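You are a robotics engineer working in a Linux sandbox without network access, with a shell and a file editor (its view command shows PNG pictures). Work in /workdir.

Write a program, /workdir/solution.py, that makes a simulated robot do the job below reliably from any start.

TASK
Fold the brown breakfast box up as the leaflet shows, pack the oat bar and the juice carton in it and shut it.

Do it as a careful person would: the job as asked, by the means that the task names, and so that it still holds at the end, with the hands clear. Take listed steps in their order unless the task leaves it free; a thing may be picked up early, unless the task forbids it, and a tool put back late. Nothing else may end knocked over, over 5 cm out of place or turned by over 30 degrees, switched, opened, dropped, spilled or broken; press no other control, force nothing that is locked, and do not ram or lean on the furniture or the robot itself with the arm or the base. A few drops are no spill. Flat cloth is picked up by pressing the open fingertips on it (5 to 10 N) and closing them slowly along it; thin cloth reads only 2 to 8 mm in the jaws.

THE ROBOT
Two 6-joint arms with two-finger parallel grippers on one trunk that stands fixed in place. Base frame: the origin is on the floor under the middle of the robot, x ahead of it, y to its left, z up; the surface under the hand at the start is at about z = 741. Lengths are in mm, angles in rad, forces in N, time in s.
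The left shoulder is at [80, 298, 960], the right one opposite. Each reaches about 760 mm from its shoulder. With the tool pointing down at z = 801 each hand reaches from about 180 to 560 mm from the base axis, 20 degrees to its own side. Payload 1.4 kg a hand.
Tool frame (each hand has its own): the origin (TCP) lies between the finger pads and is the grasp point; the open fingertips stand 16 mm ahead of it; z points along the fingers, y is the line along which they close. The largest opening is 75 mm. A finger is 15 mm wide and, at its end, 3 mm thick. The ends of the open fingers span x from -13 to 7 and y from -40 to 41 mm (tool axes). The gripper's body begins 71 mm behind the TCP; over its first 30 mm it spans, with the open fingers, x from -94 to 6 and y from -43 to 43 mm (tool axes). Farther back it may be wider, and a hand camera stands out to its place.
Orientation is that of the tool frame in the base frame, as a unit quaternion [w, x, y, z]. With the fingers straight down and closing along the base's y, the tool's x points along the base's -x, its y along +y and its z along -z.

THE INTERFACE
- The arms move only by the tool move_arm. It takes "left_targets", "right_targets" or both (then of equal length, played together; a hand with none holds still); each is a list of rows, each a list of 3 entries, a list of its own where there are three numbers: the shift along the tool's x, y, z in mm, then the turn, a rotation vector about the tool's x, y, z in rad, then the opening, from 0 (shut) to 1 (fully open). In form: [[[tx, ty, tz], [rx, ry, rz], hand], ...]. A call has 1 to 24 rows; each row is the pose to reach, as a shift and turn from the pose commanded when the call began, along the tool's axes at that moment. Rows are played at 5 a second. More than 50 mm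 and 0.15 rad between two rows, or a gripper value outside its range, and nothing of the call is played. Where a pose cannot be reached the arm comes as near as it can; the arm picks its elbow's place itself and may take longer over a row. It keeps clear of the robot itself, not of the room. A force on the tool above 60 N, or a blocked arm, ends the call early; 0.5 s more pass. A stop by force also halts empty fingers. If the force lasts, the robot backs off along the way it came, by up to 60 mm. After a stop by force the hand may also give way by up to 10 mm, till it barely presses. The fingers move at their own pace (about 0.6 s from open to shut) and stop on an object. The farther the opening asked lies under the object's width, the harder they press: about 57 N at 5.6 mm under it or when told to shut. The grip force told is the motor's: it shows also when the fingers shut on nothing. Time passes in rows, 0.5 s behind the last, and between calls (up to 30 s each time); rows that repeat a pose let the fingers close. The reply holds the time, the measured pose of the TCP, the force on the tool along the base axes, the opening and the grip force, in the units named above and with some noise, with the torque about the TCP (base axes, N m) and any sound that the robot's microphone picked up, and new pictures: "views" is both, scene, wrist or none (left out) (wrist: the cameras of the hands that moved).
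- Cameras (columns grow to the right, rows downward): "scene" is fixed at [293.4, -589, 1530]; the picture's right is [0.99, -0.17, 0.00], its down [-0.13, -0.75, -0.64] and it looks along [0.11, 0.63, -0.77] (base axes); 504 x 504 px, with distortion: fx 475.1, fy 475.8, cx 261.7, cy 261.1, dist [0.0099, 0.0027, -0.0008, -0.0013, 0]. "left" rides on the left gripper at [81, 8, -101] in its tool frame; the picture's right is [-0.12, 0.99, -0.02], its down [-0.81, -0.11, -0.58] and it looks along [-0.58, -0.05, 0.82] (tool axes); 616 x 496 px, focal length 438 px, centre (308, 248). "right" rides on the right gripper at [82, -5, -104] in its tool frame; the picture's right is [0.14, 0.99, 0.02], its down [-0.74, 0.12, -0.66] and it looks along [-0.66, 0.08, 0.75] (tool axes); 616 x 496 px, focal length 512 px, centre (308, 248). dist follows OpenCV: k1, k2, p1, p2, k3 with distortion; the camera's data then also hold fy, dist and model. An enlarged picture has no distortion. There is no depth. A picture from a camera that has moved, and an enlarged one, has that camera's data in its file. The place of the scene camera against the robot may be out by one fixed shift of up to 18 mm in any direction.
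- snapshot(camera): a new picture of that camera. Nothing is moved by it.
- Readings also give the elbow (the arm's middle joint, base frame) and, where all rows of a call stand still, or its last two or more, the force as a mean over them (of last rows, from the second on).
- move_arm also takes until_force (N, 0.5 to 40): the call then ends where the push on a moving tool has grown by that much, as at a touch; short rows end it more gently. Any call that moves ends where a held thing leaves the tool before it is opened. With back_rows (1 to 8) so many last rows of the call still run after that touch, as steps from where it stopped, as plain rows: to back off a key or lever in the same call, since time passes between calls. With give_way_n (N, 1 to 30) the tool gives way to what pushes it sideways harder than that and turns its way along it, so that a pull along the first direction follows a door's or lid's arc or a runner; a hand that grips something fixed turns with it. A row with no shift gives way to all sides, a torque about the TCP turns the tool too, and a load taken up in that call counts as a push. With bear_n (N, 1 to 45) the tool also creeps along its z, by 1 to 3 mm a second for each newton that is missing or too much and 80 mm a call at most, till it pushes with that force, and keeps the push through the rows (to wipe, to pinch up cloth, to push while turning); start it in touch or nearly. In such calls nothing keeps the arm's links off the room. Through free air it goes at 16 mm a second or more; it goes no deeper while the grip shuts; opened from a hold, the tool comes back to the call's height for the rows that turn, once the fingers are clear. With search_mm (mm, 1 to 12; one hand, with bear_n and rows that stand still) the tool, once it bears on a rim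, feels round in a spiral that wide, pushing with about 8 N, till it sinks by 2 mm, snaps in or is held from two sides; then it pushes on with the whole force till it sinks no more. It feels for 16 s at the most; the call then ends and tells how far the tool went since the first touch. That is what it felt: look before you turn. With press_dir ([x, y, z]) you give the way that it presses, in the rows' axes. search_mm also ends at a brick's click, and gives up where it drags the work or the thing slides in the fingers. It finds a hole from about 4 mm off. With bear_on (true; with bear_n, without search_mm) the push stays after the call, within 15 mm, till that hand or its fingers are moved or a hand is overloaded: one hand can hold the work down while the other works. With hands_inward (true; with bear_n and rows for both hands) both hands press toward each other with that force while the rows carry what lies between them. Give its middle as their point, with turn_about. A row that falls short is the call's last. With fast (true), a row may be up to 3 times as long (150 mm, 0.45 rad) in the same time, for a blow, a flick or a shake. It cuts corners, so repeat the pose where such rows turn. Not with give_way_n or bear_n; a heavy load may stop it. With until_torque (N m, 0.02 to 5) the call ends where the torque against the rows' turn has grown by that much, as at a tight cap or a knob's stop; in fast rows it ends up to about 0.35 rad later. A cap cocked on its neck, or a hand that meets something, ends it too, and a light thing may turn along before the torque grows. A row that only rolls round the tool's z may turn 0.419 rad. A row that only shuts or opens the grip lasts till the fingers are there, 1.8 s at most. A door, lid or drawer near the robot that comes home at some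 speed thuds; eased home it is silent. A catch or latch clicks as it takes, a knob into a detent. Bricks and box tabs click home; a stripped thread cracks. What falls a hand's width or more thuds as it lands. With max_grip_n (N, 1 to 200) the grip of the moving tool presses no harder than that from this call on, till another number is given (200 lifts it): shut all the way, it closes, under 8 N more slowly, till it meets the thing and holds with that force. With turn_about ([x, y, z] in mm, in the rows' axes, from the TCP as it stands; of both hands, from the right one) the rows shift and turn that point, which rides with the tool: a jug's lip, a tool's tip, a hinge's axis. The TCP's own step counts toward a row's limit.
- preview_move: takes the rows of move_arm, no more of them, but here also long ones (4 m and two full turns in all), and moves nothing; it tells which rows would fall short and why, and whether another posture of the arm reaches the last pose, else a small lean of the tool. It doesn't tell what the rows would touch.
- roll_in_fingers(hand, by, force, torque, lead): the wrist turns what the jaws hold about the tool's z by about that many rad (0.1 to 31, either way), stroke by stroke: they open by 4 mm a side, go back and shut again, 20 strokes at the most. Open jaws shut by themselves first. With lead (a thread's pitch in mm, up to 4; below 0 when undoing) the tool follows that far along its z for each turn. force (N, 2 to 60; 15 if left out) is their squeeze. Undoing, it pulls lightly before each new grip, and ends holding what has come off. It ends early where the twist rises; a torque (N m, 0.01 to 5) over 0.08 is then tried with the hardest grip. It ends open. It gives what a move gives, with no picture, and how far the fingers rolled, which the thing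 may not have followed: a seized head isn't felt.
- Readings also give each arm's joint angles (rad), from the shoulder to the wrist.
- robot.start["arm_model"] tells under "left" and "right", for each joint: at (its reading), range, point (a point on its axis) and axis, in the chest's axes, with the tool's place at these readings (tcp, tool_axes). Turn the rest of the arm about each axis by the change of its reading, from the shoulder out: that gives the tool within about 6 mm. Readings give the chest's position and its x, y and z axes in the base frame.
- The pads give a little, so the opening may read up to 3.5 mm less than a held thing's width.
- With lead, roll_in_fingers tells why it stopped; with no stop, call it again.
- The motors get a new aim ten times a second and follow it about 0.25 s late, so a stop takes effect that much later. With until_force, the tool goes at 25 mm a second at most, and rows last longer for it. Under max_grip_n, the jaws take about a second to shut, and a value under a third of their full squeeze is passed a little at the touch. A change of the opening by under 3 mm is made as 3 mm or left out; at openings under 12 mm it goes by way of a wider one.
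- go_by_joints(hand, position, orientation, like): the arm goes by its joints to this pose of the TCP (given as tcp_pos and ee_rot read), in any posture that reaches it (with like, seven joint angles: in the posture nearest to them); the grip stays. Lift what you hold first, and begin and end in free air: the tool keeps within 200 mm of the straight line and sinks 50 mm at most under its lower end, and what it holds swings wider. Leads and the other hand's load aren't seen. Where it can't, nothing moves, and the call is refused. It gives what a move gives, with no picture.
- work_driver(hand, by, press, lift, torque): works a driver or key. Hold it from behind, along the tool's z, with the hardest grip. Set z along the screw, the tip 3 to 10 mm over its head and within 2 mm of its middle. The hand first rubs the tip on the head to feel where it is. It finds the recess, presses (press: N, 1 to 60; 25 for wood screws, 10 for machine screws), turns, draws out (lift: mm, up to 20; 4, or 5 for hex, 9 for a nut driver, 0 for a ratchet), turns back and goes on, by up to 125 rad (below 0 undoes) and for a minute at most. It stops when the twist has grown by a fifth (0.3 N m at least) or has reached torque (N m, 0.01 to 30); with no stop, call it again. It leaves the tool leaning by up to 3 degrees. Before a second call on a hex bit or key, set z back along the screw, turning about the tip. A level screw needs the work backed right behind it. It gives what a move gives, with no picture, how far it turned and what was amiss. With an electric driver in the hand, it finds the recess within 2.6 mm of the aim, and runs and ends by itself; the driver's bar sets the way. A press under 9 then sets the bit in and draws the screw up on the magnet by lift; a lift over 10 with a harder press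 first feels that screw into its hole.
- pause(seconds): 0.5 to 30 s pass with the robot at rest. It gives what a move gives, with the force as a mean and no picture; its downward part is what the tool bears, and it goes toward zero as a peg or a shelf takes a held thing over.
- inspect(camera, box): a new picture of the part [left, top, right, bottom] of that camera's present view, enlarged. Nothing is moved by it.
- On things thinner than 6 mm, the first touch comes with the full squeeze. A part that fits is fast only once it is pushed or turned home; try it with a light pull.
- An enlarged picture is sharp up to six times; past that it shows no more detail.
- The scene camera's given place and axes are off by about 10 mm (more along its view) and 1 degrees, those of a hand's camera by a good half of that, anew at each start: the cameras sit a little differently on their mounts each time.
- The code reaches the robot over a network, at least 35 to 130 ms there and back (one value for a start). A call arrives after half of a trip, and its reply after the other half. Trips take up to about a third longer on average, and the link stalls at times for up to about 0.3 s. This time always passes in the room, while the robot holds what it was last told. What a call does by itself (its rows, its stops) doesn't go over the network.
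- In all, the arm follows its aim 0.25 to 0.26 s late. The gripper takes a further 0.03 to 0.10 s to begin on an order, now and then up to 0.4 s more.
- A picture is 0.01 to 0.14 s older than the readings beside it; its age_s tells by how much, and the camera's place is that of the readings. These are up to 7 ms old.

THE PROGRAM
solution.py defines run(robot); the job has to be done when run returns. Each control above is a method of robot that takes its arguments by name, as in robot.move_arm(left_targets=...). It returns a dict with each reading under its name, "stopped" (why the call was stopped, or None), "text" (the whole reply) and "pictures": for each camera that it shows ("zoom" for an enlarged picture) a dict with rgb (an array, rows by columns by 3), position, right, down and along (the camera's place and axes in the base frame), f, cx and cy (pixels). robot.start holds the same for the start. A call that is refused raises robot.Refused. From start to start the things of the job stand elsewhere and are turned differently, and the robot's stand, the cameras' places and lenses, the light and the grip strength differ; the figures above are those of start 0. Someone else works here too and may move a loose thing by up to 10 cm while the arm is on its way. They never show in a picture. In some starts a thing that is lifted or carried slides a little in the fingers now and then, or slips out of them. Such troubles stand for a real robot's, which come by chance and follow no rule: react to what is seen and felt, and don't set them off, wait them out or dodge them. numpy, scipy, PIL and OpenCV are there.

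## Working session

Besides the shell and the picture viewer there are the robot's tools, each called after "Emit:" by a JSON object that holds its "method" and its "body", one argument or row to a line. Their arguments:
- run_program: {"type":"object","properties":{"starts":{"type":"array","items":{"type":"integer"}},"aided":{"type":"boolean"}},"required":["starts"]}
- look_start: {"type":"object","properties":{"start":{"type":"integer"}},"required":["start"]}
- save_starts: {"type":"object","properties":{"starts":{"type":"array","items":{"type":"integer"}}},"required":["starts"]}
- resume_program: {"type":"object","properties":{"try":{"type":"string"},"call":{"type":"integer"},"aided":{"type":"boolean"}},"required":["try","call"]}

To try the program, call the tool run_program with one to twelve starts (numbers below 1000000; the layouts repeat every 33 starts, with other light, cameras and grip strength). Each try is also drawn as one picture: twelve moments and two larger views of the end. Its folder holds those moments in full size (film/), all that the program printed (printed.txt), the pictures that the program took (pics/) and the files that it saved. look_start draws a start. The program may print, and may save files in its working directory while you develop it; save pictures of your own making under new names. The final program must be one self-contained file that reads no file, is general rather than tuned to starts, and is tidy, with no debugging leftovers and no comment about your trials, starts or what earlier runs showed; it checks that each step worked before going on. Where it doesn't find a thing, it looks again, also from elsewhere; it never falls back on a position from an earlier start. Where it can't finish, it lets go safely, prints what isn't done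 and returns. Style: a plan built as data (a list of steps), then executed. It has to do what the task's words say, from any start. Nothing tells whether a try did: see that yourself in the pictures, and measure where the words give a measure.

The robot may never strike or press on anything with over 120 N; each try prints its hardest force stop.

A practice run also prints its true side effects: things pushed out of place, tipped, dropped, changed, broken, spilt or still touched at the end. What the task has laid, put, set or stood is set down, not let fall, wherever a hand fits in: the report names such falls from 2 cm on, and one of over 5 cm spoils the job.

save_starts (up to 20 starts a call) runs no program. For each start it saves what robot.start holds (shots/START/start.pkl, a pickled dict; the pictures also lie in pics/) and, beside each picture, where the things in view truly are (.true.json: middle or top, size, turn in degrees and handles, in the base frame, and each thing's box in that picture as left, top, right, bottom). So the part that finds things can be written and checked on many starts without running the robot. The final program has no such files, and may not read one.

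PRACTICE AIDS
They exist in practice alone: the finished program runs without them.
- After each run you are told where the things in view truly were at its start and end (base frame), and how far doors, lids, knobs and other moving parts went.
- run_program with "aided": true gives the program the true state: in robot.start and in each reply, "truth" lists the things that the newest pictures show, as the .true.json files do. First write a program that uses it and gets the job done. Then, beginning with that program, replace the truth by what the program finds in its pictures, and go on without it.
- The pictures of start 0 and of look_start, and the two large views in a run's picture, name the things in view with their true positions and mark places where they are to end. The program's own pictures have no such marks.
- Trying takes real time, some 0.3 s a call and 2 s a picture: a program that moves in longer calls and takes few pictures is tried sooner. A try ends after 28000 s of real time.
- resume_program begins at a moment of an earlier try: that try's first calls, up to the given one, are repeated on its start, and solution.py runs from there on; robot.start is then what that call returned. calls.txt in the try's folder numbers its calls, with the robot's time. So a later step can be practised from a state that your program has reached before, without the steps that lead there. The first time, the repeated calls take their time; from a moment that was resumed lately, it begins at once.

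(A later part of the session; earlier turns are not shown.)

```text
truly, at the end (base frame, mm): brown breakfast box left wall top middle [429.0, 114.0, 811.0], turned to 86.5 degrees (shut 90.0, open 0.0); brown breakfast box right wall top middle [444.0, -96.0, 811.0], turned to 87.2 degrees (shut 90.0, open 0.0); brown breakfast box left lid wing middle [429.0, 106.0, 782.0], turned to 89.1 degrees (shut 90.0, open 0.0); brown breakfast box left inner wall middle [429.0, 110.0, 777.0], turned to 92.9 degrees (shut 90.0, open 0.0); brown breakfast box left outer wall middle [428.0, 117.0, 776.0], turned to 89.6 degrees (shut 90.0, open 0.0); brown breakfast box lid middle [437.0, 9.0, 808.0], turned to 91.0 degrees (shut 90.0, open 0.0); brown breakfast box right lid wing middle [443.0, -89.0, 782.0], turned to 89.1 degrees (shut 90.0, open 0.0); brown breakfast box right front ear middle [407.0, -99.0, 775.0], turned to 89.6 degrees (shut 90.0, open 0.0); brown breakfast box right inner wall middle [444.0, -93.0, 777.0], turned to 92.2 degrees (shut 90.0, open 0.0); brown breakfast box right outer wall middle [444.0, -100.0, 776.0], turned to 89.6 degrees (shut 90.0, open 0.0); brown breakfast box front wall middle [369.0, 4.0, 776.0], turned to 89.4 degrees (shut 90.0, open 0.0); brown breakfast box tuck flap middle [372.0, 4.0, 775.0], turned to 88.6 degrees (shut 90.0, open 0.0); brown breakfast box back wall middle [502.0, 13.0, 776.0], turned to 91.0 degrees (shut 90.0, open 0.0); leaflet middle [754.0, 153.0, 873.0], turned -88.0 degrees
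truly, parts that move: brown breakfast box right wall top turns from 90 (shut) to 0 (open) degrees: 0 at the start, 0 to 96.1 on the way, 87.2 at the end; brown breakfast box right outer wall turns from 90 (shut) to 0 (open) degrees: 0 at the start, -0.6 to 90.4 on the way, 89.6 at the end; brown breakfast box right inner wall turns from 90 (shut) to 0 (open) degrees: 0 at the start, 0 to 111.5 on the way, 92.2 at the end; brown breakfast box left outer wall turns from 90 (shut) to 0 (open) degrees: 0 at the start, -1 to 90.3 on the way, 89.6 at the end; brown breakfast box left wall top turns from 90 (shut) to 0 (open) degrees: 0 at the start, 0 to 99.6 on the way, 86.5 at the end; brown breakfast box right front ear turns from 90 (shut) to 0 (open) degrees: -0 at the start, -73.9 to 139.4 on the way, 89.6 at the end; brown breakfast box left back ear turns from 90 (shut) to 0 (open) degrees: 0 at the start, -1.6 to 147.4 on the way, 89.6 at the end; brown breakfast box left inner wall turns from 90 (shut) to 0 (open) degrees: 0 at the start, 0 to 110.6 on the way, 92.9 at the end
done 1874s

start 58: the program ran to its end; ended at 1270 s after 578 calls; force stops 0; side effects: none; picture: runs/190_start58/film.png
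truly, at the start (base frame, mm): brown breakfast box middle [415.0, -95.0, 751.0], turned -93.0 degrees; oat bar middle [509.0, 143.0, 759.0], turned -89.0 degrees; brown breakfast box inside top [419.0, -95.0, 753.0], turned -93.0 degrees; juice carton middle [502.0, -357.0, 766.0], turned 82.0 degrees; brown breakfast box right inner wall middle [405.0, -313.0, 751.0], turned to 0.0 degrees (shut 90.0, open 0.0); brown breakfast box left inner wall middle [424.0, 123.0, 751.0], turned to 0.0 degrees (shut 90.0, open 0.0); brown breakfast box right wall top middle [407.0, -276.0, 751.0], turned to 0.0 degrees (shut 90.0, open 0.0); brown breakfast box left wall top middle [423.0, 85.0, 751.0], turned to 0.0 degrees (shut 90.0, open 0.0); brown breakfast box right front ear middle [309.0, -226.0, 751.0], turned to -0.0 degrees (shut 90.0, open 0.0); brown breakfast box right outer wall middle [408.0, -238.0, 751.0], turned to 0.0 degrees (shut 90.0, open 0.0); brown breakfast box left front ear middle [321.0, 44.0, 751.0], turned to -0.0 degrees (shut 90.0, open 0.0); brown breakfast box left outer wall middle [421.0, 48.0, 751.0], turned to 0.0 degrees (shut 90.0, open 0.0)
truly, at the end (base frame, mm): brown breakfast box left wall top middle [431.0, 117.0, 821.0], turned to 85.4 degrees (shut 90.0, open 0.0); brown breakfast box right wall top middle [446.0, -93.0, 821.0], turned to 85.0 degrees (shut 90.0, open 0.0); brown breakfast box left lid wing middle [431.0, 109.0, 792.0], turned to 89.1 degrees (shut 90.0, open 0.0); brown breakfast box lid middle [439.0, 12.0, 818.0], turned to 91.1 degrees (shut 90.0, open 0.0); brown breakfast box right lid wing middle [446.0, -85.0, 792.0], turned to 89.1 degrees (shut 90.0, open 0.0); brown breakfast box left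 inner wall middle [431.0, 113.0, 787.0], turned to 94.0 degrees (shut 90.0, open 0.0); brown breakfast box left outer wall middle [430.0, 120.0, 786.0], turned to 89.6 degrees (shut 90.0, open 0.0); brown breakfast box right inner wall middle [446.0, -89.0, 787.0], turned to 94.4 degrees (shut 90.0, open 0.0); brown breakfast box right outer wall middle [447.0, -96.0, 786.0], turned to 89.6 degrees (shut 90.0, open 0.0); brown breakfast box right front ear middle [410.0, -96.0, 785.0], turned to 89.6 degrees (shut 90.0, open 0.0); brown breakfast box front wall middle [372.0, 7.0, 786.0], turned to 89.4 degrees (shut 90.0, open 0.0); brown breakfast box tuck flap middle [375.0, 7.0, 785.0], turned to 88.6 degrees (shut 90.0, open 0.0); brown breakfast box back wall middle [504.0, 17.0, 786.0], turned to 91.0 degrees (shut 90.0, open 0.0)
truly, parts that move: brown breakfast box right inner wall turns from 90 (shut) to 0 (open) degrees: 0 at the start, 0 to 111.8 on the way, 94.4 at the end; brown breakfast box left inner wall turns from 90 (shut) to 0 (open) degrees: 0 at the start, 0 to 111.6 on the way, 94 at the end; brown breakfast box right wall top turns from 90 (shut) to 0 (open) degrees: 0 at the start, 0 to 97.5 on the way, 85 at the end; brown breakfast box left wall top turns from 90 (shut) to 0 (open) degrees: 0 at the start, 0 to 99.6 on the way, 85.4 at the end; brown breakfast box right front ear turns from 90 (shut) to 0 (open) degrees: -0 at the start, -73 to 139.2 on the way, 89.6 at the end; brown breakfast box right outer wall turns from 90 (shut) to 0 (open) degrees: 0 at the start, -0.3 to 90.4 on the way, 89.6 at the end; brown breakfast box left front ear turns from 90 (shut) to 0 (open) degrees: -0 at the start, -73 to 146.1 on the way, 89.6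 at the end; brown breakfast box left outer wall turns from 90 (shut) to 0 (open) degrees: 0 at the start, -1.2 to 90.4 on the way, 89.6 at the end
done 1772s

start 59: the program ran to its end; ended at 1431 s after 632 calls; force stops 0; side effects: none; picture: runs/190_start59/film.png
truly, at the start (base frame, mm): brown breakfast box middle [394.0, 143.0, 735.0], turned -88.0 degrees; oat bar middle [373.0, 482.0, 742.0], turned -104.0 degrees; brown breakfast box inside top [398.0, 143.0, 736.0], turned -88.0 degrees; juice carton middle [608.0, -88.0, 748.0], turned -97.0 degrees; brown breakfast box left outer wall middle [388.0, 286.0, 735.0], turned to 0.0 degrees (shut 90.0, open 0.0); brown breakfast box left wall top middle [387.0, 324.0, 735.0], turned to 0.0 degrees (shut 90.0, open 0.0); brown breakfast box left front ear middle [289.0, 274.0, 735.0], turned to -0.0 degrees (shut 90.0, open 0.0); brown breakfast box left inner wall middle [385.0, 361.0, 735.0], turned to 0.0 degrees (shut 90.0, open 0.0); brown breakfast box left back ear middle [488.0, 282.0, 735.0], turned to 0.0 degrees (shut 90.0, open 0.0); brown breakfast box front wall middle [293.0, 139.0, 735.0], turned to 0.0 degrees (shut 90.0, open 0.0); brown breakfast box back wall middle [495.0, 147.0, 735.0], turned to -0.0 degrees (shut 90.0, open 0.0); brown breakfast box left lid wing middle [590.0, 274.0, 735.0], turned to 0.0 degrees (shut 90.0, open 0.0); brown breakfast box lid middle [594.0, 151.0, 735.0], turned to -0.0 degrees (shut 90.0, open 0.0); brown breakfast box right front ear middle [300.0, 4.0, 735.0], turned to -0.0 degrees (shut 90.0, open 0.0); brown breakfast box right outer wall middle [400.0, 0.0, 735.0], turned to 0.0 degrees (shut 90.0, open 0.0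); brown breakfast box right back ear middle [499.0, 12.0, 735.0], turned to 0.0 degrees (shut 90.0, open 0.0)
truly, at the end (base frame, mm): brown breakfast box right wall top middle [449.0, -87.0, 804.0], turned to 87.7 degrees (shut 90.0, open 0.0); brown breakfast box left wall top middle [420.0, 122.0, 804.0], turned to 86.2 degrees (shut 90.0, open 0.0); brown breakfast box right lid wing middle [448.0, -79.0, 776.0], turned to 89.1 degrees (shut 90.0, open 0.0); brown breakfast box right front ear middle [412.0, -92.0, 769.0], turned to 89.6 degrees (shut 90.0, open 0.0); brown breakfast box left lid wing middle [421.0, 114.0, 776.0], turned to 89.1 degrees (shut 90.0, open 0.0); brown breakfast box right inner wall middle [448.0, -83.0, 770.0], turned to 91.7 degrees (shut 90.0, open 0.0); brown breakfast box right outer wall middle [449.0, -90.0, 770.0], turned to 89.6 degrees (shut 90.0, open 0.0); brown breakfast box left inner wall middle [421.0, 118.0, 770.0], turned to 93.2 degrees (shut 90.0, open 0.0); brown breakfast box left outer wall middle [420.0, 125.0, 770.0], turned to 89.6 degrees (shut 90.0, open 0.0); brown breakfast box lid middle [435.0, 17.0, 802.0], turned to 91.0 degrees (shut 90.0, open 0.0); brown breakfast box front wall middle [368.0, 8.0, 769.0], turned to 89.2 degrees (shut 90.0, open 0.0); brown breakfast box tuck flap middle [371.0, 9.0, 768.0], turned to 88.7 degrees (shut 90.0, open 0.0); brown breakfast box back wall middle [500.0, 26.0, 770.0], turned to 91.1 degrees (shut 90.0, open 0.0)
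truly, parts that move: brown breakfast box left outer wall turns from 90 (shut) to 0 (open) degrees: 0 at the start, -0.1 to 90.4 on the way, 89.6 at the end; brown breakfast box left wall top turns from 90 (shut) to 0 (open) degrees: 0 at the start, 0 to 99.2 on the way, 86.2 at the end; brown breakfast box left front ear turns from 90 (shut) to 0 (open) degrees: -0 at the start, -76.8 to 145.9 on the way, 89.6 at the end; brown breakfast box left inner wall turns from 90 (shut) to 0 (open) degrees: 0 at the start, 0 to 109.9 on the way, 93.2 at the end; brown breakfast box left back ear turns from 90 (shut) to 0 (open) degrees: 0 at the start, -1.4 to 147.7 on the way, 89.6 at the end; brown breakfast box front wall turns from 90 (shut) to 0 (open) degrees: 0 at the start, -0.2 to 162 on the way, 89.2 at the end; brown breakfast box back wall turns from 90 (shut) to 0 (open) degrees: -0 at the start, -0.2 to 94.9 on the way, 91.1 at the end; brown breakfast box left lid wing turns from 90 (shut) to 0 (open) degrees: 0 at the start, 0 to 95.1 on the way, 89.1 at the end
done 1989s
```

```bash
cd /workdir && cat solution.py && RUN=190_start111 w/lg '== .*: 22 ' | head -90
```

```text
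exec(open('/workdir/w/dev.py').read())
def run(robot):develop(robot)
190_start111
== 497: 22 set the box down
499 l [405 105 795] e[-1.8 -0.5 -1.4] f[1.7 -1.2 0. ] w8.7
500 l [-105 -5 35] e[0.6 0.8 0.7] f[0.1 0.6 -1.4] w21.8
503 l [-105 -5 35] e[0. 0.4 0.4] f[-0.5 -1.7 2.6] w8.7
504 l [-105 -5 35] e[0.1 0.5 0.3] f[-0.4 -1.4 0. ] w8.7
 # 508 0.91/525 moved [0.5 -9.2 0.1] 0.3 ERR [-0. -0.7 -0.9] 0.1
509 l [-105 5 35] e[-0.3 0.6 0.4] f[-0.4 -1.6 2.5] w29.7
510 l [348 105 851] e[2. -1.8 1.5] f[-0.5 0.3 0.1] w29.7
== 510: 23 fold the wings into the box
 # 514 0.85/395 moved [-0.4 -0.1 -0.1] 0.1 ERR [-0.4 -0.5 0. ] 0.1
 near 517 fold_wings 1 0 0
 near 520 fold_wings -1 0 0
521 r [146 68 149] e[-1.7 -4.7 0.7] f[0.5 0.8 0.5] w39.8 | l [-146 68 149] e[0.9 -4. -1.8] f[-0.3 0.4 0.3] w40.0
522 r [146 68 149] e[-1.9 -2. 0.2] f[0.9 -0.1 0.8] w1.9 | l [-146 68 149] e[1.1 -0.7 -1.4] f[-0.6 -0.3 0.4] w1.9
523 r [128 30 149] e[-1.3 -4. 0. ] f[-2.4 4.5 -4.3] w2.1 | l [-128 30 149] e[-0.9 -1.8 -1.8] f[2.1 3. -3. ] w2.1
524 r [94 19 149] e[0.2 -0.7 -0.4] f[0.3 -1.5 2. ] w1.9 | l [-94 19 149] e[-1.6 0.4 -2.3] f[0.1 -1.2 1.2] w1.9
525 r [94 19 149] e[5.5 -0.8 -0.7] f[-0.9 0.6 -0.5] w8.2 | l [-94 19 149] e[-5.9 -0. -2.2] f[1. 0.6 -0.5] w8.2
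526 r [94 19 149] e[6.1 0.9 0.8] f[-0.8 -0.5 -0. ] w8.2 | l [-94 19 149] e[-4.2 5.3 4.6] f[1. -0.1 -0.8] w8.1
527 r [94 19 149] e[0.1 -0. 0.8] f[0. -0.3 0.6] w2.1 | l [-94 19 149] e[-1.6 4.2 4.5] f[0.6 -0.2 -0.1] w2.1
528 r [94 -17 109] e[-1.4 -1.7 -2.6] f[0.1 1.1 -4.3] w1.9 | l [-94 -17 109] e[-0.1 1.3 4.2] f[0.7 2. -5.9] w2.1
529 r [96 -20 100] e[-0.9 -1.9 -3.8] f[0.3 0.7 -4.5] w1.9 | l [-96 -20 100] e[0.1 1.3 3.6] f[0.5 1.1 -6. ] w2.1
530 r [161 -48 141] e[1.4 3.8 8.3] f[-1. 1.5 -2. ] w13.9 | l [-96 -20 100] e[0.3 1. 3.4] f[0.5 1.9 -7.8] w2.1
533 r [35 -26 179] e[-0.1 0.5 4.3] f[-0.6 0.5 -1. ] w0.0
534 l [-161 -48 141] e[-3.4 2.6 3.7] f[0.9 0.2 -1.1] w14.1 | r [35 -33 173] e[0.9 2.6 1.3] f[0.8 -1.2 -2.3] w0.0
535 r [35 -54 147] e[2.6 -3.4 -5.7] f[-0.3 0.3 -2.5] w0.0
537 r [35 -27 206] e[-0.9 0.8 1. ] f[0.6 -0.5 0.8] w0.0
 # 546 0.87/1122 moved [2.5 8.5 -0.9] -2.7 ERR [-0.7 -1.7 -0.9] 0.1 bw=90 lid=38(37) rw=96(87) lw=117(87)
== 546: 24 tuck the flap in
 near 548 tuck_flap -1 1 12
549 l [10 82 50] e[-2. 2.4 2. ] f[1.2 0.5 -0.8] w0.0
 near 551 tuck_flap 1 49 14
552 r [10 -13 180] e[0.2 -1.3 3.7] f[-0.2 0.3 -0.6] w75.0 | l [10 82 50] e[-1.4 2.9 1.8] f[1. 0.4 -0.5] w0.0
553 r [10 -15 170] e[-0.8 0.5 4.8] f[-0.8 1.8 -3.3] w75.0 | l [10 82 50] e[-1.2 1.3 1.5] f[0.7 -1. -0.4] w0.0
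554 r [10 -15 161] e[0.3 -0.6 0.4] f[-0.3 2.3 -2.7] w75.0 | l [10 82 50] e[1.4 -0.6 1.4] f[0. -2.2 -0.4] w0.0
555 r [10 -14 152] e[-0.6 -0.9 0.7] f[-0.8 4.1 -4.7] w75.0 | l [10 82 50] e[1.7 -1.1 1.5] f[-0.6 -3.4 -0.3] w0.0
556 r [10 -12 143] e[-0.5 24. -0.2] f[-0.3 1.5 -3.5] w72.0 | l [10 82 50] e[3.5 -13.4 -2.4] f[-1.3 -2.7 1.3] w0.0
557 r [10 -12 136] e[-1.5 21.9 1.8] f[0.3 -0.6 -2.3] w65.0 | l [10 82 50] e[2.6 -13.1 -2.4] f[-1.4 -1.8 2.1] w0.0
558 r [10 -10 130] e[0.3 15.2 2.1] f[0.8 -2.6 -0.4] w56.9 | l [10 82 50] e[1.2 -10.5 -1.7] f[-1.4 -1. 2.4] w0.0
559 r [10 -19 124] e[2.9 -7.5 -6.5] f[1. -1.7 -0.5] w44.7 | l [10 82 50] e[1.4 -7.7 -0.9] f[-1.5 0. 2.6] w0.0
560 r [10 -24 113] e[14.3 -33.9 -15.5] f[-0.4 0.1 -2.7] w44.7 | l [10 82 50] e[0.4 6.2 5.9] f[-1.5 0.8 1.7] w0.0
561 r [10 -29 102] e[8.3 -18.7 -8.8] f[-1.3 0.7 -4.4] w44.7 | l [10 82 50] e[0.8 11.4 8. ] f[-2. 0.3 1.4] w0.0
562 r [10 -32 91] e[3.4 -7.3 -7.6] f[-0.7 0.1 -2.9] w44.7 | l [10 82 50] e[0.7 11.3 7.7] f[-2.4 -1. 1.2] w0.0
563 r [10 -33 89] e[2.8 -6.4 -6.7] f[-0.3 -0.1 -1.3] w44.7 | l [10 82 50] e[-0. 9.3 6.6] f[-2.5 -1.7 0.8] w0.0
564 r [10 -38 88] e[1.5 -5.7 -7.8] f[-0.2 -0.7 -0.8] w51.6 | l [10 82 50] e[-1. 4.7 3.9] f[-2.2 -0.8 1. ] w0.0
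565 r [10 -47 88] e[0. -0.1 -2.9] f[0. -0.3 -0. ] w65.5 | l [10 82 50] e[-0.9 4.6 3.8] f[-2.2 -1.3 0.9] w0.0
566 r [10 -55 79] e[-0.1 7. 1.1] f[0.1 -1.1 -0.6] w74.5 | l [10 82 50] e[-0.7 4.4 3.7] f[-2.2 -1.6 1. ] w0.0
567 r [10 -55 69] e[6.2 -3. -10.1] f[0.2 -1.3 0.1] w74.5 | l [10 82 50] e[-0.4 4.1 4. ] f[-2.2 -1.9 0.9] w0.0
568 r [10 -55 129] e[0.2 4. 1.3] f[-0.1 -0.5 -0.5] w74.5 | l [-42 91 79] e[-2.3 2.7 2.3] f[0.8 -0.2 -1. ] w0.0
 # 576 0.47/274 moved [-74.9 -154. -0.7] -12.3 ERR [-74.2 -0.8 -0.3] 0.1 lid=30(34) flap=70(48) rw=88(87) lw=88(87)
RETRY 576 the box does not look as expected ['tuck_flap:154', 'look_at_lid:88', 'refit:144']
577 r [116 -10 202] e[0. -0. 0.6] f[-0.1 0.2 -0.4] w74.5
578 r [441 -121 1005] e[2.7 1.4 0.8] f[-0.4 -0.2 -0.2] w74.5
579 l [-88 -40 218] e[0.7 0.9 0.8] f[0.1 0.2 -0.7] w75.0
580 l [416 110 1021] e[3.8 -2.7 -1. ] f[-0.4 0.3 0.2] w75.0
 # 590 0.95/450 moved [-2.5 -169.4 -0.6] -12.4 ERR [-0.2 -0.2 0. ] 0.0 lid=35(34) flap=69(48)
 near 592 tuck_flap -1 0 0
593 l [10 82 50] e[-1.4 0.6 -1.9] f[1. 0.3 -0.6] w0.0
 near 595 tuck_flap 1 51 31
RETRY 595 the box is no longer where it was ['tuck_flap:143', 'approach:48']
596 r [11 -19 207] e[-0.3 0.2 0.3] f[0. -0. -0.1] w74.5
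597 r [257 -14 1006] e[2.7 3.7 0.2] f[-0.7 -0.9 0.8] w74.5
598 l [9 83 48] e[-0.6 0.5 -0.2] f[0.1 -0.2 -0. ] w13.9
599 l [378 38 823] e[3. -1.3 1.8] f[-0.6 0.4 -0.5] w13.9
 # 610 0.88/1063 moved [4.6 -20. -0.1] 5.1 ERR [1.4 -0.8 -0. ] 0.2 flap=48(48)
612 l [10 82 50] e[-1. 1.4 -0.5] f[0.8 -0. -0.8] w0.0
614 r [10 -10 185] e[0.6 -0.6 0.9] f[-0.5 0.3 -0.8] w74.5 | l [10 82 50] e[-1. 1.6 -0.5] f[0.8 -0.1 -0.8] w0.0
615 r [10 -13 175] e[-1.2 -0.3 2.1] f[-0.5 1.3 -2.1] w74.7 | l [10 82 50] e[-0.4 -0.3 -0.5] f[0.4 -1.2 -0.7] w0.0
616 r [10 -14 164] e[-0.7 1.1 1.7] f[-0.6 2.2 -3. ] w74.7 | l [10 82 50] e[1.8 -3. -0.5] f[-1.3 -2.2 0.3] w0.0
617 r [10 -14 154] e[-1.3 4. 1.4] f[-0.6 2.7 -3.6] w74.7 | l [10 82 50] e[1.4 -4.1 -0.9] f[-2.5 -3.2 1.2] w0.0
618 r [10 -13 144] e[2.2 15.8 -0.5] f[-0.2 0.6 -1.8] w71.7 | l [10 82 50] e[-0.9 -11.4 -4.1] f[-2.1 -2.7 2. ] w0.0
619 r [10 -13 136] e[0.5 14.5 3.9] f[-0.5 -0.8 -2.3] w64.6 | l [10 82 50] e[-1.3 -11.6 -4.2] f[-1.8 -1.8 2.5] w0.0
620 r [10 -12 129] e[0.4 8.3 2.2] f[-0.7 -1.6 -2.1] w57.4 | l [10 82 50] e[-2. -11. -4.4] f[-1.2 -0.8 2.9] w0.0
621 r [10 -21 123] e[1.9 -1.6 -1.2] f[-0.6 -1.2 -4.1] w45.4 | l [10 82 50] e[-0.7 -6. -2.1] f[-1.3 -0.2 3.1] w0.0
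622 r [10 -26 112] e[0.8 -9.4 -2.5] f[-0.2 -1.7 -5.3] w45.1 | l [10 82 50] e[2. 4.7 4. ] f[-1.8 0.7 2.2] w0.0
 !! 623 ["right hand out of reach, approached as far as the arm can: row 2 (row 2: the arm would meet the robot's body; short by 10.0 mm and 0.035 rad)"]
RETRY 623 a pose was out of reach ['tuck_flap:147', 'press:131', 'together:59']
TROUBLE 623 could not tuck the flap in ['carry_out:48']
```

```bash
cd /workdir && cat src/k_lid.py
```

```text
# ----------------------------------------------------------------------------------- the lid

WINGS = {side: f"{name} wing" for side, name in NAMES.items()}
LOW_WRIST = 35   # a hand on a wing comes in under the flap with its wrist this low,
HIGH_WRIST = 47  # and lowers the lid with it this high, which keeps its camera off the table


def fold_flap(job):
    """Pinches the tuck flap on the upright lid and bends it forward."""
    def grip(flap, out=0):
        upright = shift(30, 66.5, 240) @ aim(0, 0, 50) @ shift(z=-out)
        return swung("flap", angles["back wall"], angles["lid"], flap) @ inv(swung("flap", 90)) @ upright

    angles = job.box.angles
    hold_side_wall(job, -1, 450, 110, -115, packed=True)
    job.look(1, (60, 66, 170), {"lid": 3, "flap": 4}, ways=[(0, 0, 45)])
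    job.reach(1, grip(angles["flap"], 70), 50)
    job.go(1, grip(angles["flap"]))
    job.pinch(1)
    job.go(1, *map(grip, np.linspace(angles["flap"], 92, 7)), speed=80)
    job.let_crease_set(3)
    job.go(1, *map(grip, (75, 60, 45)), speed=80)
    job.let_go(1)
    angles["flap"] = 42
    job.look(1, (60, 50, 170), {"lid": 3, "flap": 10}, ways=[(0, 0, 45)])
    if angles["flap"] < 25:
        raise Trouble("the flap is not folded")


def fold_wings(job):
    """Both hands fold the wings and lower the lid till they are between the side walls; one then presses it on."""
    def grip(side, lid, wing, out=0, wrist=HIGH_WRIST):
        fold = swung(WINGS[side], angles["back wall"], lid, wing)
        return fold @ mirrored(side, edge_grip(146, 214, wrist, wrist - 90)) @ shift(z=-out)

    def both(lid, wing, push=(0, 0), wrist=HIGH_WRIST):
        """Takes the lid and both wings from where they are to these angles."""
        stages = {side: np.linspace((angles["lid"], angles[name], push[0]), (lid, wing, push[1]), 5)
                  for side, name in WINGS.items()}
        job.together({side: [At(grip(side, *stage[:2], 0, wrist), force=-stage[2] * Z) for stage in stages[side]]
                      for side in NAMES}, speed=70)
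        angles.update({"lid": lid, **dict.fromkeys(WINGS.values(), wing)})

    def leaving(side):
        return [At(), At(opening=14), At(), At(), grip(side, 38, 88, 35), shift(45 * side, 0, 20) @ grip(side, 33, 75, 35)]

    def on_flap(lid, push=0, off=0):
        point = apply(swung("flap", angles["back wall"], lid, angles["flap"]), (35, 281, -2 - off))
        return At(shift(*point) @ aim(-60, -30, 35), 0, -push * Z)

    angles, (distance, angle) = job.box.angles, apart(job.box.pose, job.stand_at(430, 5, -90))
    if angles["lid"] < 15 and (distance > 45 or angle > 8):
        set_box_down(job)
    views = [view for side in NAMES for view in job.views_of(side, (70 * side, 66, 110), [(0, 0, 30)])]
    job.refit(views, dict.fromkeys(("lid", "flap", *WINGS.values()), 3))
    for side, name in WINGS.items():
        job.approach(side, grip(side, angles["lid"], angles[name], 70, LOW_WRIST), 40)
    job.together({side: [grip(side, angles["lid"], angles[name], 0, LOW_WRIST)] for side, name in WINGS.items()})
    job.pinch(*NAMES)
    both(angles["lid"], 50, wrist=LOW_WRIST)
    job.box.pose = job.stand_at(452, 10, -89)
    both(angles["lid"], 93, wrist=LOW_WRIST)
    job.together({side: [At(opening=9)] for side in NAMES}, dwell=2)
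    job.together({side: [grip(side, angles["lid"], 93)] for side in NAMES}, dwell=2)
    job.pinch(*NAMES)
    both(34, 93, (2, 4.5))
    both(40, 91, (4.5, 5))
    job.check_pinch(*NAMES)
    angles.update({"lid": 38, **dict.fromkeys(WINGS.values(), 88)})
    job.together({1: leaving(1), -1: [At(force=-6 * Z)]}, speed=80)
    job.reach(1, on_flap(38, off=35).pose, 0)
    job.go(1, on_flap(38), speed=50)
    job.together({-1: leaving(-1), 1: [on_flap(42, 4)]}, speed=80)
    job.go(1, *[on_flap(lid, 3) for lid in (47, 51, 55)], speed=40)
    job.let_crease_set(8)
    job.go(1, on_flap(52, 1), on_flap(45), on_flap(40, off=30), speed=40)
    angles["lid"] = 42
    look_at_lid(job, dict.fromkeys(WINGS.values(), 10))
    if angles["lid"] < 27 or min(angles[name] for name in WINGS.values()) < 45:
        raise Trouble("the wings are not between the side walls")
    angles.update(dict.fromkeys(WINGS.values(), 88))


def look_at_lid(job, creases=()):
    views = [view for side in NAMES for view in job.views_of(side, (20 * side, -10, 70))]
    return job.refit(views, {"lid": 10, "flap": 15, **dict(creases)})


def flap_is_in(job):
    _, y, z = apply(folded(job.box.angles)["flap"], (0, 328, 0))
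    return job.box.angles["lid"] > 80 or y > -76 and z < 66


def lift_lid(job):
    """Raises a lid whose flap has come down before the front wall, with a fingertip under its corner."""
    def under(lid, out=0):
        point = apply(swung("lid", angles["back wall"], lid), (80, 263, 22))
        return shift(*point) @ rz(-87 - heading(job.box.pose)) @ aim(190, 0, 70) @ shift(z=-out)

    angles = job.box.angles
    job.approach(1, under(angles["lid"], 60), 0)
    job.go(1, under(angles["lid"], 22), speed=50)
    job.rig.settle(job.arms[1])
    job.go(1, *map(under, np.linspace(angles["lid"], 34, 6)), under(36, 60), speed=40)
    angles["lid"] = 42
    look_at_lid(job)
    if angles["lid"] > 56:
        raise Trouble("the lid does not come up again")


def tuck_flap(job):
    """One finger bends the flap under the half-shut lid; the other then takes the lid down with it.

    The left hand backs the box meanwhile.
    """
    def on_flap(lid, flap, push=0):
        point = apply(swung("flap", angles["back wall"], lid, flap), (10, 301, 0))
        opening = np.interp(flap, (90, 120), (FULL, 56))
        return one_finger(point, rx(8) @ aim(0, 0, 27), -Y, opening, push * unit((10, 66.5, 70) - point))

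    def on_lid(lid, tilt, opening, push, down):
        point = apply(swung("lid", angles["back wall"], lid), (10, 220, 0))
        return one_finger(point, rx(tilt) @ aim(0, 0, 27), Y, opening, push * Y - down * Z)

    def behind(y, out=0):
        return shift(10, y, 50) @ aim(190, 185, 61) @ shift(z=-out)

    def press(at):
        job.together({1: [at], -1: [At(force=-at.force * Y)]}, speed=50, dwell=1)
        for arm in job.arms.values():
            arm.insist()

    angles = job.box.angles
    if flap_is_in(job):
        return
    if angles["lid"] > 53:
        lift_lid(job)
    lid, flap = angles["lid"], angles["flap"]
    job.approach(-1, behind(96, 60), 0)
    job.go(-1, behind(96), behind(82), speed=50)
    job.approach(1, shift(0, -10, 35) @ on_flap(lid, flap).pose, FULL)
    for angle, bend in zip(np.linspace(lid, 46, 7), np.linspace(flap, 118, 7)):
        press(on_flap(angle, bend, min((bend - flap) / 10, 5)))
    for stage in ((49, 8, 45, 4, 4), (56, 15, 44, 2, 5.5), (63, 22, 44, 1, 6), (70, 27, 44, 1, 6.5), (71, 27, 44, 1, 6.5)):
        press(on_lid(*stage))
    for stage in ((72, 21, 52, 0, 6.5), (75, 10, 66, 0, 6.5), (83, 5, FULL, 0, 8), (90, 5, FULL, 0, 10)):
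        press(on_lid(*stage))
    for arm in job.arms.values():
        arm.relax()
    job.together({1: [At(), shift(z=60) @ on_lid(90, 5, FULL, 0, 0).pose], -1: [behind(96), behind(96, 60)]}, speed=80)
    angles.update({"lid": 86, "flap": 93})
    look_at_lid(job)
    if not flap_is_in(job):
        raise Trouble("the flap is not in the box")


def press_lid(job):
    def on_lid(lid, push=0, off=0):
        point = apply(swung("lid", angles["back wall"], lid), (0, 250, -2.5 - off))
        return At(shift(*point) @ rx(15) @ aim(-90), 60, -push * Z)

    angles = job.box.angles
    tuck_flap(job)
    job.rest(-1)
    job.approach(1, on_lid(angles["lid"], off=30).pose, 60)
    job.go(1, *map(on_lid, np.linspace(angles["lid"], 91, 4), (0, 2, 3, 4)), on_lid(91, 12), speed=35)
    job.let_crease_set(10)
    ajar = job.miss(1)[2] > 10
    job.go(1, on_lid(91), on_lid(91, off=60))
    angles.update({"lid": 90, "flap": 90})
    look_at_lid(job)
    if ajar or angles["lid"] <= 80:
        raise Trouble("the lid does not stay shut")


def set_box_down(job):
    hold_side_wall(job, -1, 410, 0, -90, packed=True)
    job.let_go(-1, 30, 90)
```

```bash
cd /workdir && for s in 149 54 55 ; do RUN=190_start$s w/lg '== .*: 24 ' '== .*: 25 |RETRY' | cut -c1-170 | head -26; done; RUN=190_start149 w/lg '== .*: 23 ' '== .*: 24 ' | tail -3
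```

```text
190_start149
== 513: 24 tuck the flap in
 near 515 tuck_flap -1 0 0
516 l [10 82 50] e[-1. 0.3 2.6] f[0.5 0.1 -0.3] w0.0
 near 518 tuck_flap 1 57 14
519 r [10 -11 183] e[1. -4.4 1.1] f[0.3 0.1 0.8] w74.9 | l [10 82 50] e[-0.5 0.8 2.6] f[0.2 -0.1 -0.2] w0.0
520 r [10 -14 173] e[-1.4 -0.2 5.7] f[-0.1 1.5 -1.9] w74.9 | l [10 82 50] e[1. -0.5 2. ] f[-0.5 -1.2 0.2] w0.0
521 r [10 -15 162] e[-3.1 2.6 9.6] f[-0.7 3.1 -5.1] w74.9 | l [10 82 50] e[0.9 -0.7 1.9] f[-1. -2.4 0.2] w0.0
522 r [10 -14 153] e[-1.7 13.6 -9.7] f[0.3 1.7 -2.7] w74.9 | l [10 82 50] e[2.8 -7. -0.6] f[-2. -2.8 1.6] w0.0
523 r [10 -13 144] e[-1.2 18. -5.9] f[1.2 0. -0.2] w71.7 | l [10 82 50] e[2.6 -10. -1.6] f[-2.4 -2.9 2.4] w0.0
524 r [10 -13 136] e[1.1 13.3 -5.8] f[1.5 -1.2 1.5] w64.6 | l [10 82 50] e[2.1 -10. -1.9] f[-2.9 -2.6 3.3] w0.0
525 r [10 -11 129] e[1.3 11.4 0.2] f[1.1 -2. 1.5] w57.4 | l [10 82 50] e[1.2 -6.3 1.1] f[-2.4 -1.8 3.2] w0.0
526 r [10 -20 123] e[3.9 -2.8 9.1] f[0.4 -1.3 -1.1] w44.5 | l [10 82 50] e[1.1 -3.8 2. ] f[-2.4 -1. 3.2] w0.0
527 r [10 -25 112] e[12.4 -29.8 -13.5] f[-0.6 -0.2 -3.4] w44.5 | l [10 82 50] e[0.9 5. 6.1] f[-2.4 0.1 2.2] w0.0
528 r [10 -30 101] e[5.8 -18. -5.5] f[-1.4 0.8 -5.8] w44.5 | l [10 82 50] e[0.5 6.6 6.5] f[-2.2 0.6 1.4] w0.0
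529 r [10 -33 90] e[2.7 -7.8 -3.2] f[-1.8 1.8 -6.9] w44.5 | l [10 82 50] e[0.3 7. 5.6] f[-2.3 -0.1 0.8] w0.0
530 r [10 -34 88] e[2.2 -5.6 -2.9] f[-1.4 1.5 -5.4] w44.5 | l [10 82 50] e[0.3 6.8 5.4] f[-2.3 -0.6 0.3] w0.0
531 r [10 -39 88] e[-0. -0.1 -7. ] f[-0.1 -1.2 -1.9] w52.2 | l [10 82 50] e[-0.9 7.7 4.5] f[-2.4 -0.5 0.4] w0.0
532 r [10 -48 87] e[1.8 -3.2 -7.8] f[0.2 -0.7 -0.1] w66.2 | l [10 82 50] e[-0.7 5.9 3.5] f[-2.6 -1.2 0.6] w0.0
533 r [10 -55 78] e[1.9 2.1 -2. ] f[0. -0.8 -1.4] w74.9 | l [10 82 50] e[-2.3 2. 0.9] f[-2.2 -1.1 1. ] w0.0
534 r [10 -56 68] e[7.1 -8.1 -9. ] f[0.2 -0.5 -0. ] w74.9 | l [10 82 50] e[-1.7 2. 1.3] f[-2.2 -1.3 1.3] w0.0
535 r [10 -56 128] e[-1.1 2.6 4.3] f[-0. -0.2 -1.1] w75.0 | l [-42 91 79] e[-2.2 3.6 2.5] f[1. 0.2 -0.8] w0.0
 # 543 0.05/36 moved [-83.8 -162.5 -0.1] -12.2 ERR [-102.8 24.5 0.1] -17.9 lid=60(35) flap=93(47) rw=88(87) lw=88(87)
RETRY 543 the box does not look as expected ['tuck_flap:154', 'look_at_lid:88', 'refit:144']
544 r [122 -30 187] e[0.3 -0.1 0.3] f[-0.1 0.1 -0.2] w75.0
545 r [422 -127 989] e[4.2 1.6 3.8] f[-0.4 -0.1 -0.9] w75.0
190_start54
== 546: 24 tuck the flap in
 near 548 tuck_flap -1 0 0
549 l [10 82 50] e[-0. 6.8 6.1] f[0.3 -0.5 -0.5] w0.0
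 near 551 tuck_flap 1 3 0
552 r [10 -22 170] e[1.1 -4.5 0.6] f[-0.3 0.8 -0.5] w74.4 | l [10 82 50] e[0.1 7.1 6.4] f[0.1 -0.6 -0.5] w0.0
553 r [10 -22 162] e[1.1 -3.4 0.5] f[-0.7 2.3 -1.8] w74.7 | l [10 82 50] e[0.2 7. 6.2] f[0. -2.1 -0.9] w0.0
554 r [10 -20 154] e[1.4 -2.8 -1.3] f[-0.7 3.4 -2.1] w74.7 g1.1 | l [10 82 50] e[0.2 5.8 5.9] f[-0.2 -3.5 -1. ] w0.0
555 r [10 -17 146] e[1.4 -1.5 -2.7] f[-0.9 4.5 -2.6] w74.7 g2.1 | l [10 82 50] e[0.4 4.9 5.4] f[-0.3 -4.9 -1.2] w0.0
556 r [10 -15 140] e[1.5 1.1 -2.2] f[-1. 5.3 -3.2] w72.2 g1.6 | l [10 82 50] e[0.5 2.8 5.1] f[-0.2 -5.9 -1.6] w0.0
557 r [10 -14 134] e[1.7 1.5 -1.7] f[-1.2 5.6 -3.5] w64.5 g2.6 | l [10 82 50] e[1.2 -1.6 5.2] f[0.3 -5.5 -2.3] w0.0
558 r [10 -11 129] e[1.8 1.2 1.2] f[-1.6 5.6 -4. ] w57.7 g2.1 | l [10 82 50] e[1.3 -2.4 5. ] f[0.6 -4.9 -2.8] w0.0
559 r [10 -20 123] e[1. 4.4 -2.7] f[-0.6 3.6 -2.4] w45.0 g1.1 | l [10 82 50] e[1.6 -4. 4.4] f[0.8 -3.7 -3. ] w0.0
560 r [10 -25 112] e[-1.3 4. 0.4] f[-0.7 1.4 -4.6] w44.6 g2.1 | l [10 82 50] e[1.6 -4.1 4. ] f[1. -1.1 -2.9] w0.0
561 r [10 -30 101] e[-0.4 3.7 0.9] f[-0.3 -0.7 -4.5] w45.0 g4.3 | l [10 82 50] e[1.3 -4. 3.5] f[1. 0.3 -2.9] w0.0
562 r [10 -33 90] e[-0.6 4.1 3. ] f[-0.8 -0.4 -6.7] w45.0 g4.2 | l [10 82 50] e[1. -3. 2.1] f[0.8 0.4 -2.4] w0.0
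563 r [10 -34 89] e[-0.3 4.2 2.9] f[-0.6 -1.3 -6. ] w45.0 g5.3 | l [10 82 50] e[0.8 -2.7 1.7] f[0.5 0.5 -1.8] w0.0
564 r [10 -39 88] e[-0.2 1.8 2.8] f[-0.5 -2.5 -5.6] w52.7 g5.0 | l [10 82 50] e[-0.8 0.4 -4.8] f[-0.4 0.6 -0.3] w0.0
565 r [10 -48 87] e[0.6 -1.7 -1.7] f[0.2 -2.7 -2.8] w66.0 g1.8 | l [10 82 50] e[-1.1 0.7 -4.6] f[-0.8 0. 0.4] w0.0
566 r [10 -55 78] e[1.7 -2.1 -3.6] f[0.3 -2.5 -3.1] w75.0 | l [10 82 50] e[-0.8 0.5 -4.4] f[-1.6 -0.6 1.5] w0.0
567 r [10 -56 68] e[1.2 -1.6 1.7] f[0. -2.2 -5.2] w75.0 | l [10 82 50] e[-1.5 1. -4.4] f[-1.8 -1.1 2.1] w0.0
568 r [10 -56 128] e[-1. 2.5 3.3] f[-0.2 -0.1 -1.3] w75.0 | l [-42 91 79] e[-1.8 1.7 4. ] f[0.8 0.2 -0.9] w0.0
 # 576 0.97/1421 moved [1.2 -12.5 2. ] 1.3 ERR [0.1 -1.2 2.3] 0.1 lid=84(91) flap=108 lw=88(89)
== 576: 25 press the lid shut
 near 579 press_lid 1 0 0
580 r [0 -50 69] e[5.2 -6.3 -0.7] f[-0.3 0.3 -9.9] w59.8
190_start55
== 588: 24 tuck the flap in
 near 590 tuck_flap -1 1 13
591 l [10 82 50] e[-0.7 6.3 4.8] f[0.4 -0.5 -0.5] w0.0
 near 593 tuck_flap 1 15 14
594 r [10 -21 171] e[-0.2 -2. 1.1] f[-0.2 0.5 -0.7] w75.0 | l [10 82 50] e[-0.7 6.5 4.8] f[0.1 -0.8 -0.4] w0.0
595 r [10 -21 163] e[-1.6 0.1 2.3] f[-0.7 2.1 -2.8] w75.0 | l [10 82 50] e[-0.6 6.5 4.9] f[-0.1 -2.5 -0.7] w0.0
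596 r [10 -20 154] e[-1.2 -2.7 0.1] f[-0.5 3.3 -3.4] w75.0 | l [10 82 50] e[-0.4 4.9 3.9] f[-0.5 -4.2 -0.5] w0.0
597 r [10 -18 147] e[-0.9 -3.3 -1.4] f[-0.5 4.8 -4. ] w75.0 | l [10 82 50] e[-0.3 3.7 3.5] f[-0.7 -5.7 -0.4] w0.0
598 r [10 -15 140] e[-0.4 -5.4 0.1] f[-0.2 6.3 -4.3] w72.5 g2.3 | l [10 82 50] e[0.5 -0.2 3.1] f[-0.6 -6.5 -0.6] w0.0
599 r [10 -14 134] e[-0.5 -3.1 2. ] f[-0.5 7.1 -5.4] w65.0 g2.3 | l [10 82 50] e[0.6 -0.4 3.3] f[-0.5 -6.7 -0.8] w0.0
600 r [10 -12 129] e[-0.7 1.3 -5.8] f[0.3 6.1 -3.2] w57.3 g1.9 | l [10 82 50] e[1.1 -1.6 3.7] f[-0.3 -6.3 -1.3] w0.0
601 r [10 -20 123] e[4.1 10.4 -5.9] f[0.8 3.6 -1.9] w45.0 g1.6 | l [10 82 50] e[2.1 -2.9 4.8] f[0.3 -4.9 -2.3] w0.0
602 r [10 -26 112] e[3.2 10.4 2.5] f[0.2 0.4 -3.9] w43.5 g2.6 | l [10 82 50] e[2.5 -3.6 4.6] f[0.8 -1.9 -2.9] w0.0
603 r [10 -30 101] e[4.9 2.3 -0.9] f[-0.1 -1.1 -4.5] w43.8 g4.0 | l [10 82 50] e[3.3 -4.4 2.2] f[-0.2 -0.8 -1.4] w0.0
604 r [10 -33 90] e[4.7 2.2 0.1] f[-0.4 -1.8 -4.8] w43.9 g4.3 | l [10 82 50] e[2.8 -4. 1.7] f[-0.8 -0.5 -0.5] w0.0
605 r [10 -34 88] e[4.5 2. 0.3] f[-0.6 -2.4 -4.4] w43.9 g4.5 | l [10 82 50] e[1.5 -3.1 0.1] f[-0.9 -0.2 0. ] w0.0
606 r [10 -39 88] e[0.2 -9.6 -4.8] f[-0.6 -1.4 -3.9] w52.8 | l [10 82 50] e[0.9 2.7 1.2] f[-1.6 -0. 0.8] w0.0
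607 r [10 -49 87] e[-0.8 1. -2.6] f[-0.1 -1.9 -2.3] w65.8 g1.3 | l [10 82 50] e[0.4 2. -1.5] f[-2.1 -0.5 1.6] w0.0
608 r [10 -56 78] e[-0.5 2.9 -0.6] f[0.4 -2.3 -2.4] w75.0 | l [10 82 50] e[0.3 2. -1.5] f[-2.6 -1. 2.2] w0.0
609 r [10 -56 68] e[-0.6 -0.4 3. ] f[0.1 -1.9 -4.7] w75.0 | l [10 82 50] e[0.1 1.6 -1.8] f[-3.3 -1.5 3.2] w0.0
610 r [10 -56 128] e[-1.8 2.8 0.7] f[0.1 -0.3 -0.4] w74.8 | l [-42 91 79] e[-0.8 1.1 -2. ] f[-0.2 -0.5 0.1] w0.0
 # 618 0.95/1384 moved [3.7 -12.6 1.4] 0.6 ERR [-0.8 -0.5 0.6] 0.1 lid=84(91) flap=89 rw=88(89) lw=88(89)
== 618: 25 press the lid shut
 near 621 press_lid 1 0 0
622 r [0 -50 70] e[4.2 -3.5 -0.5] f[-0.5 0.4 -11.3] w59.7
505 r [35 -27 206] e[-0.9 0.9 2.2] f[-0.1 0.2 -0.2] w0.0
 # 513 0.88/1343 moved [2.3 6.9 -0.5] -0.9 ERR [-0.1 -1.4 -0.5] 0.2 lid=36(36) flap=49(48) rw=79(87) lw=69(87)
== 513: 24 tuck the flap in
```

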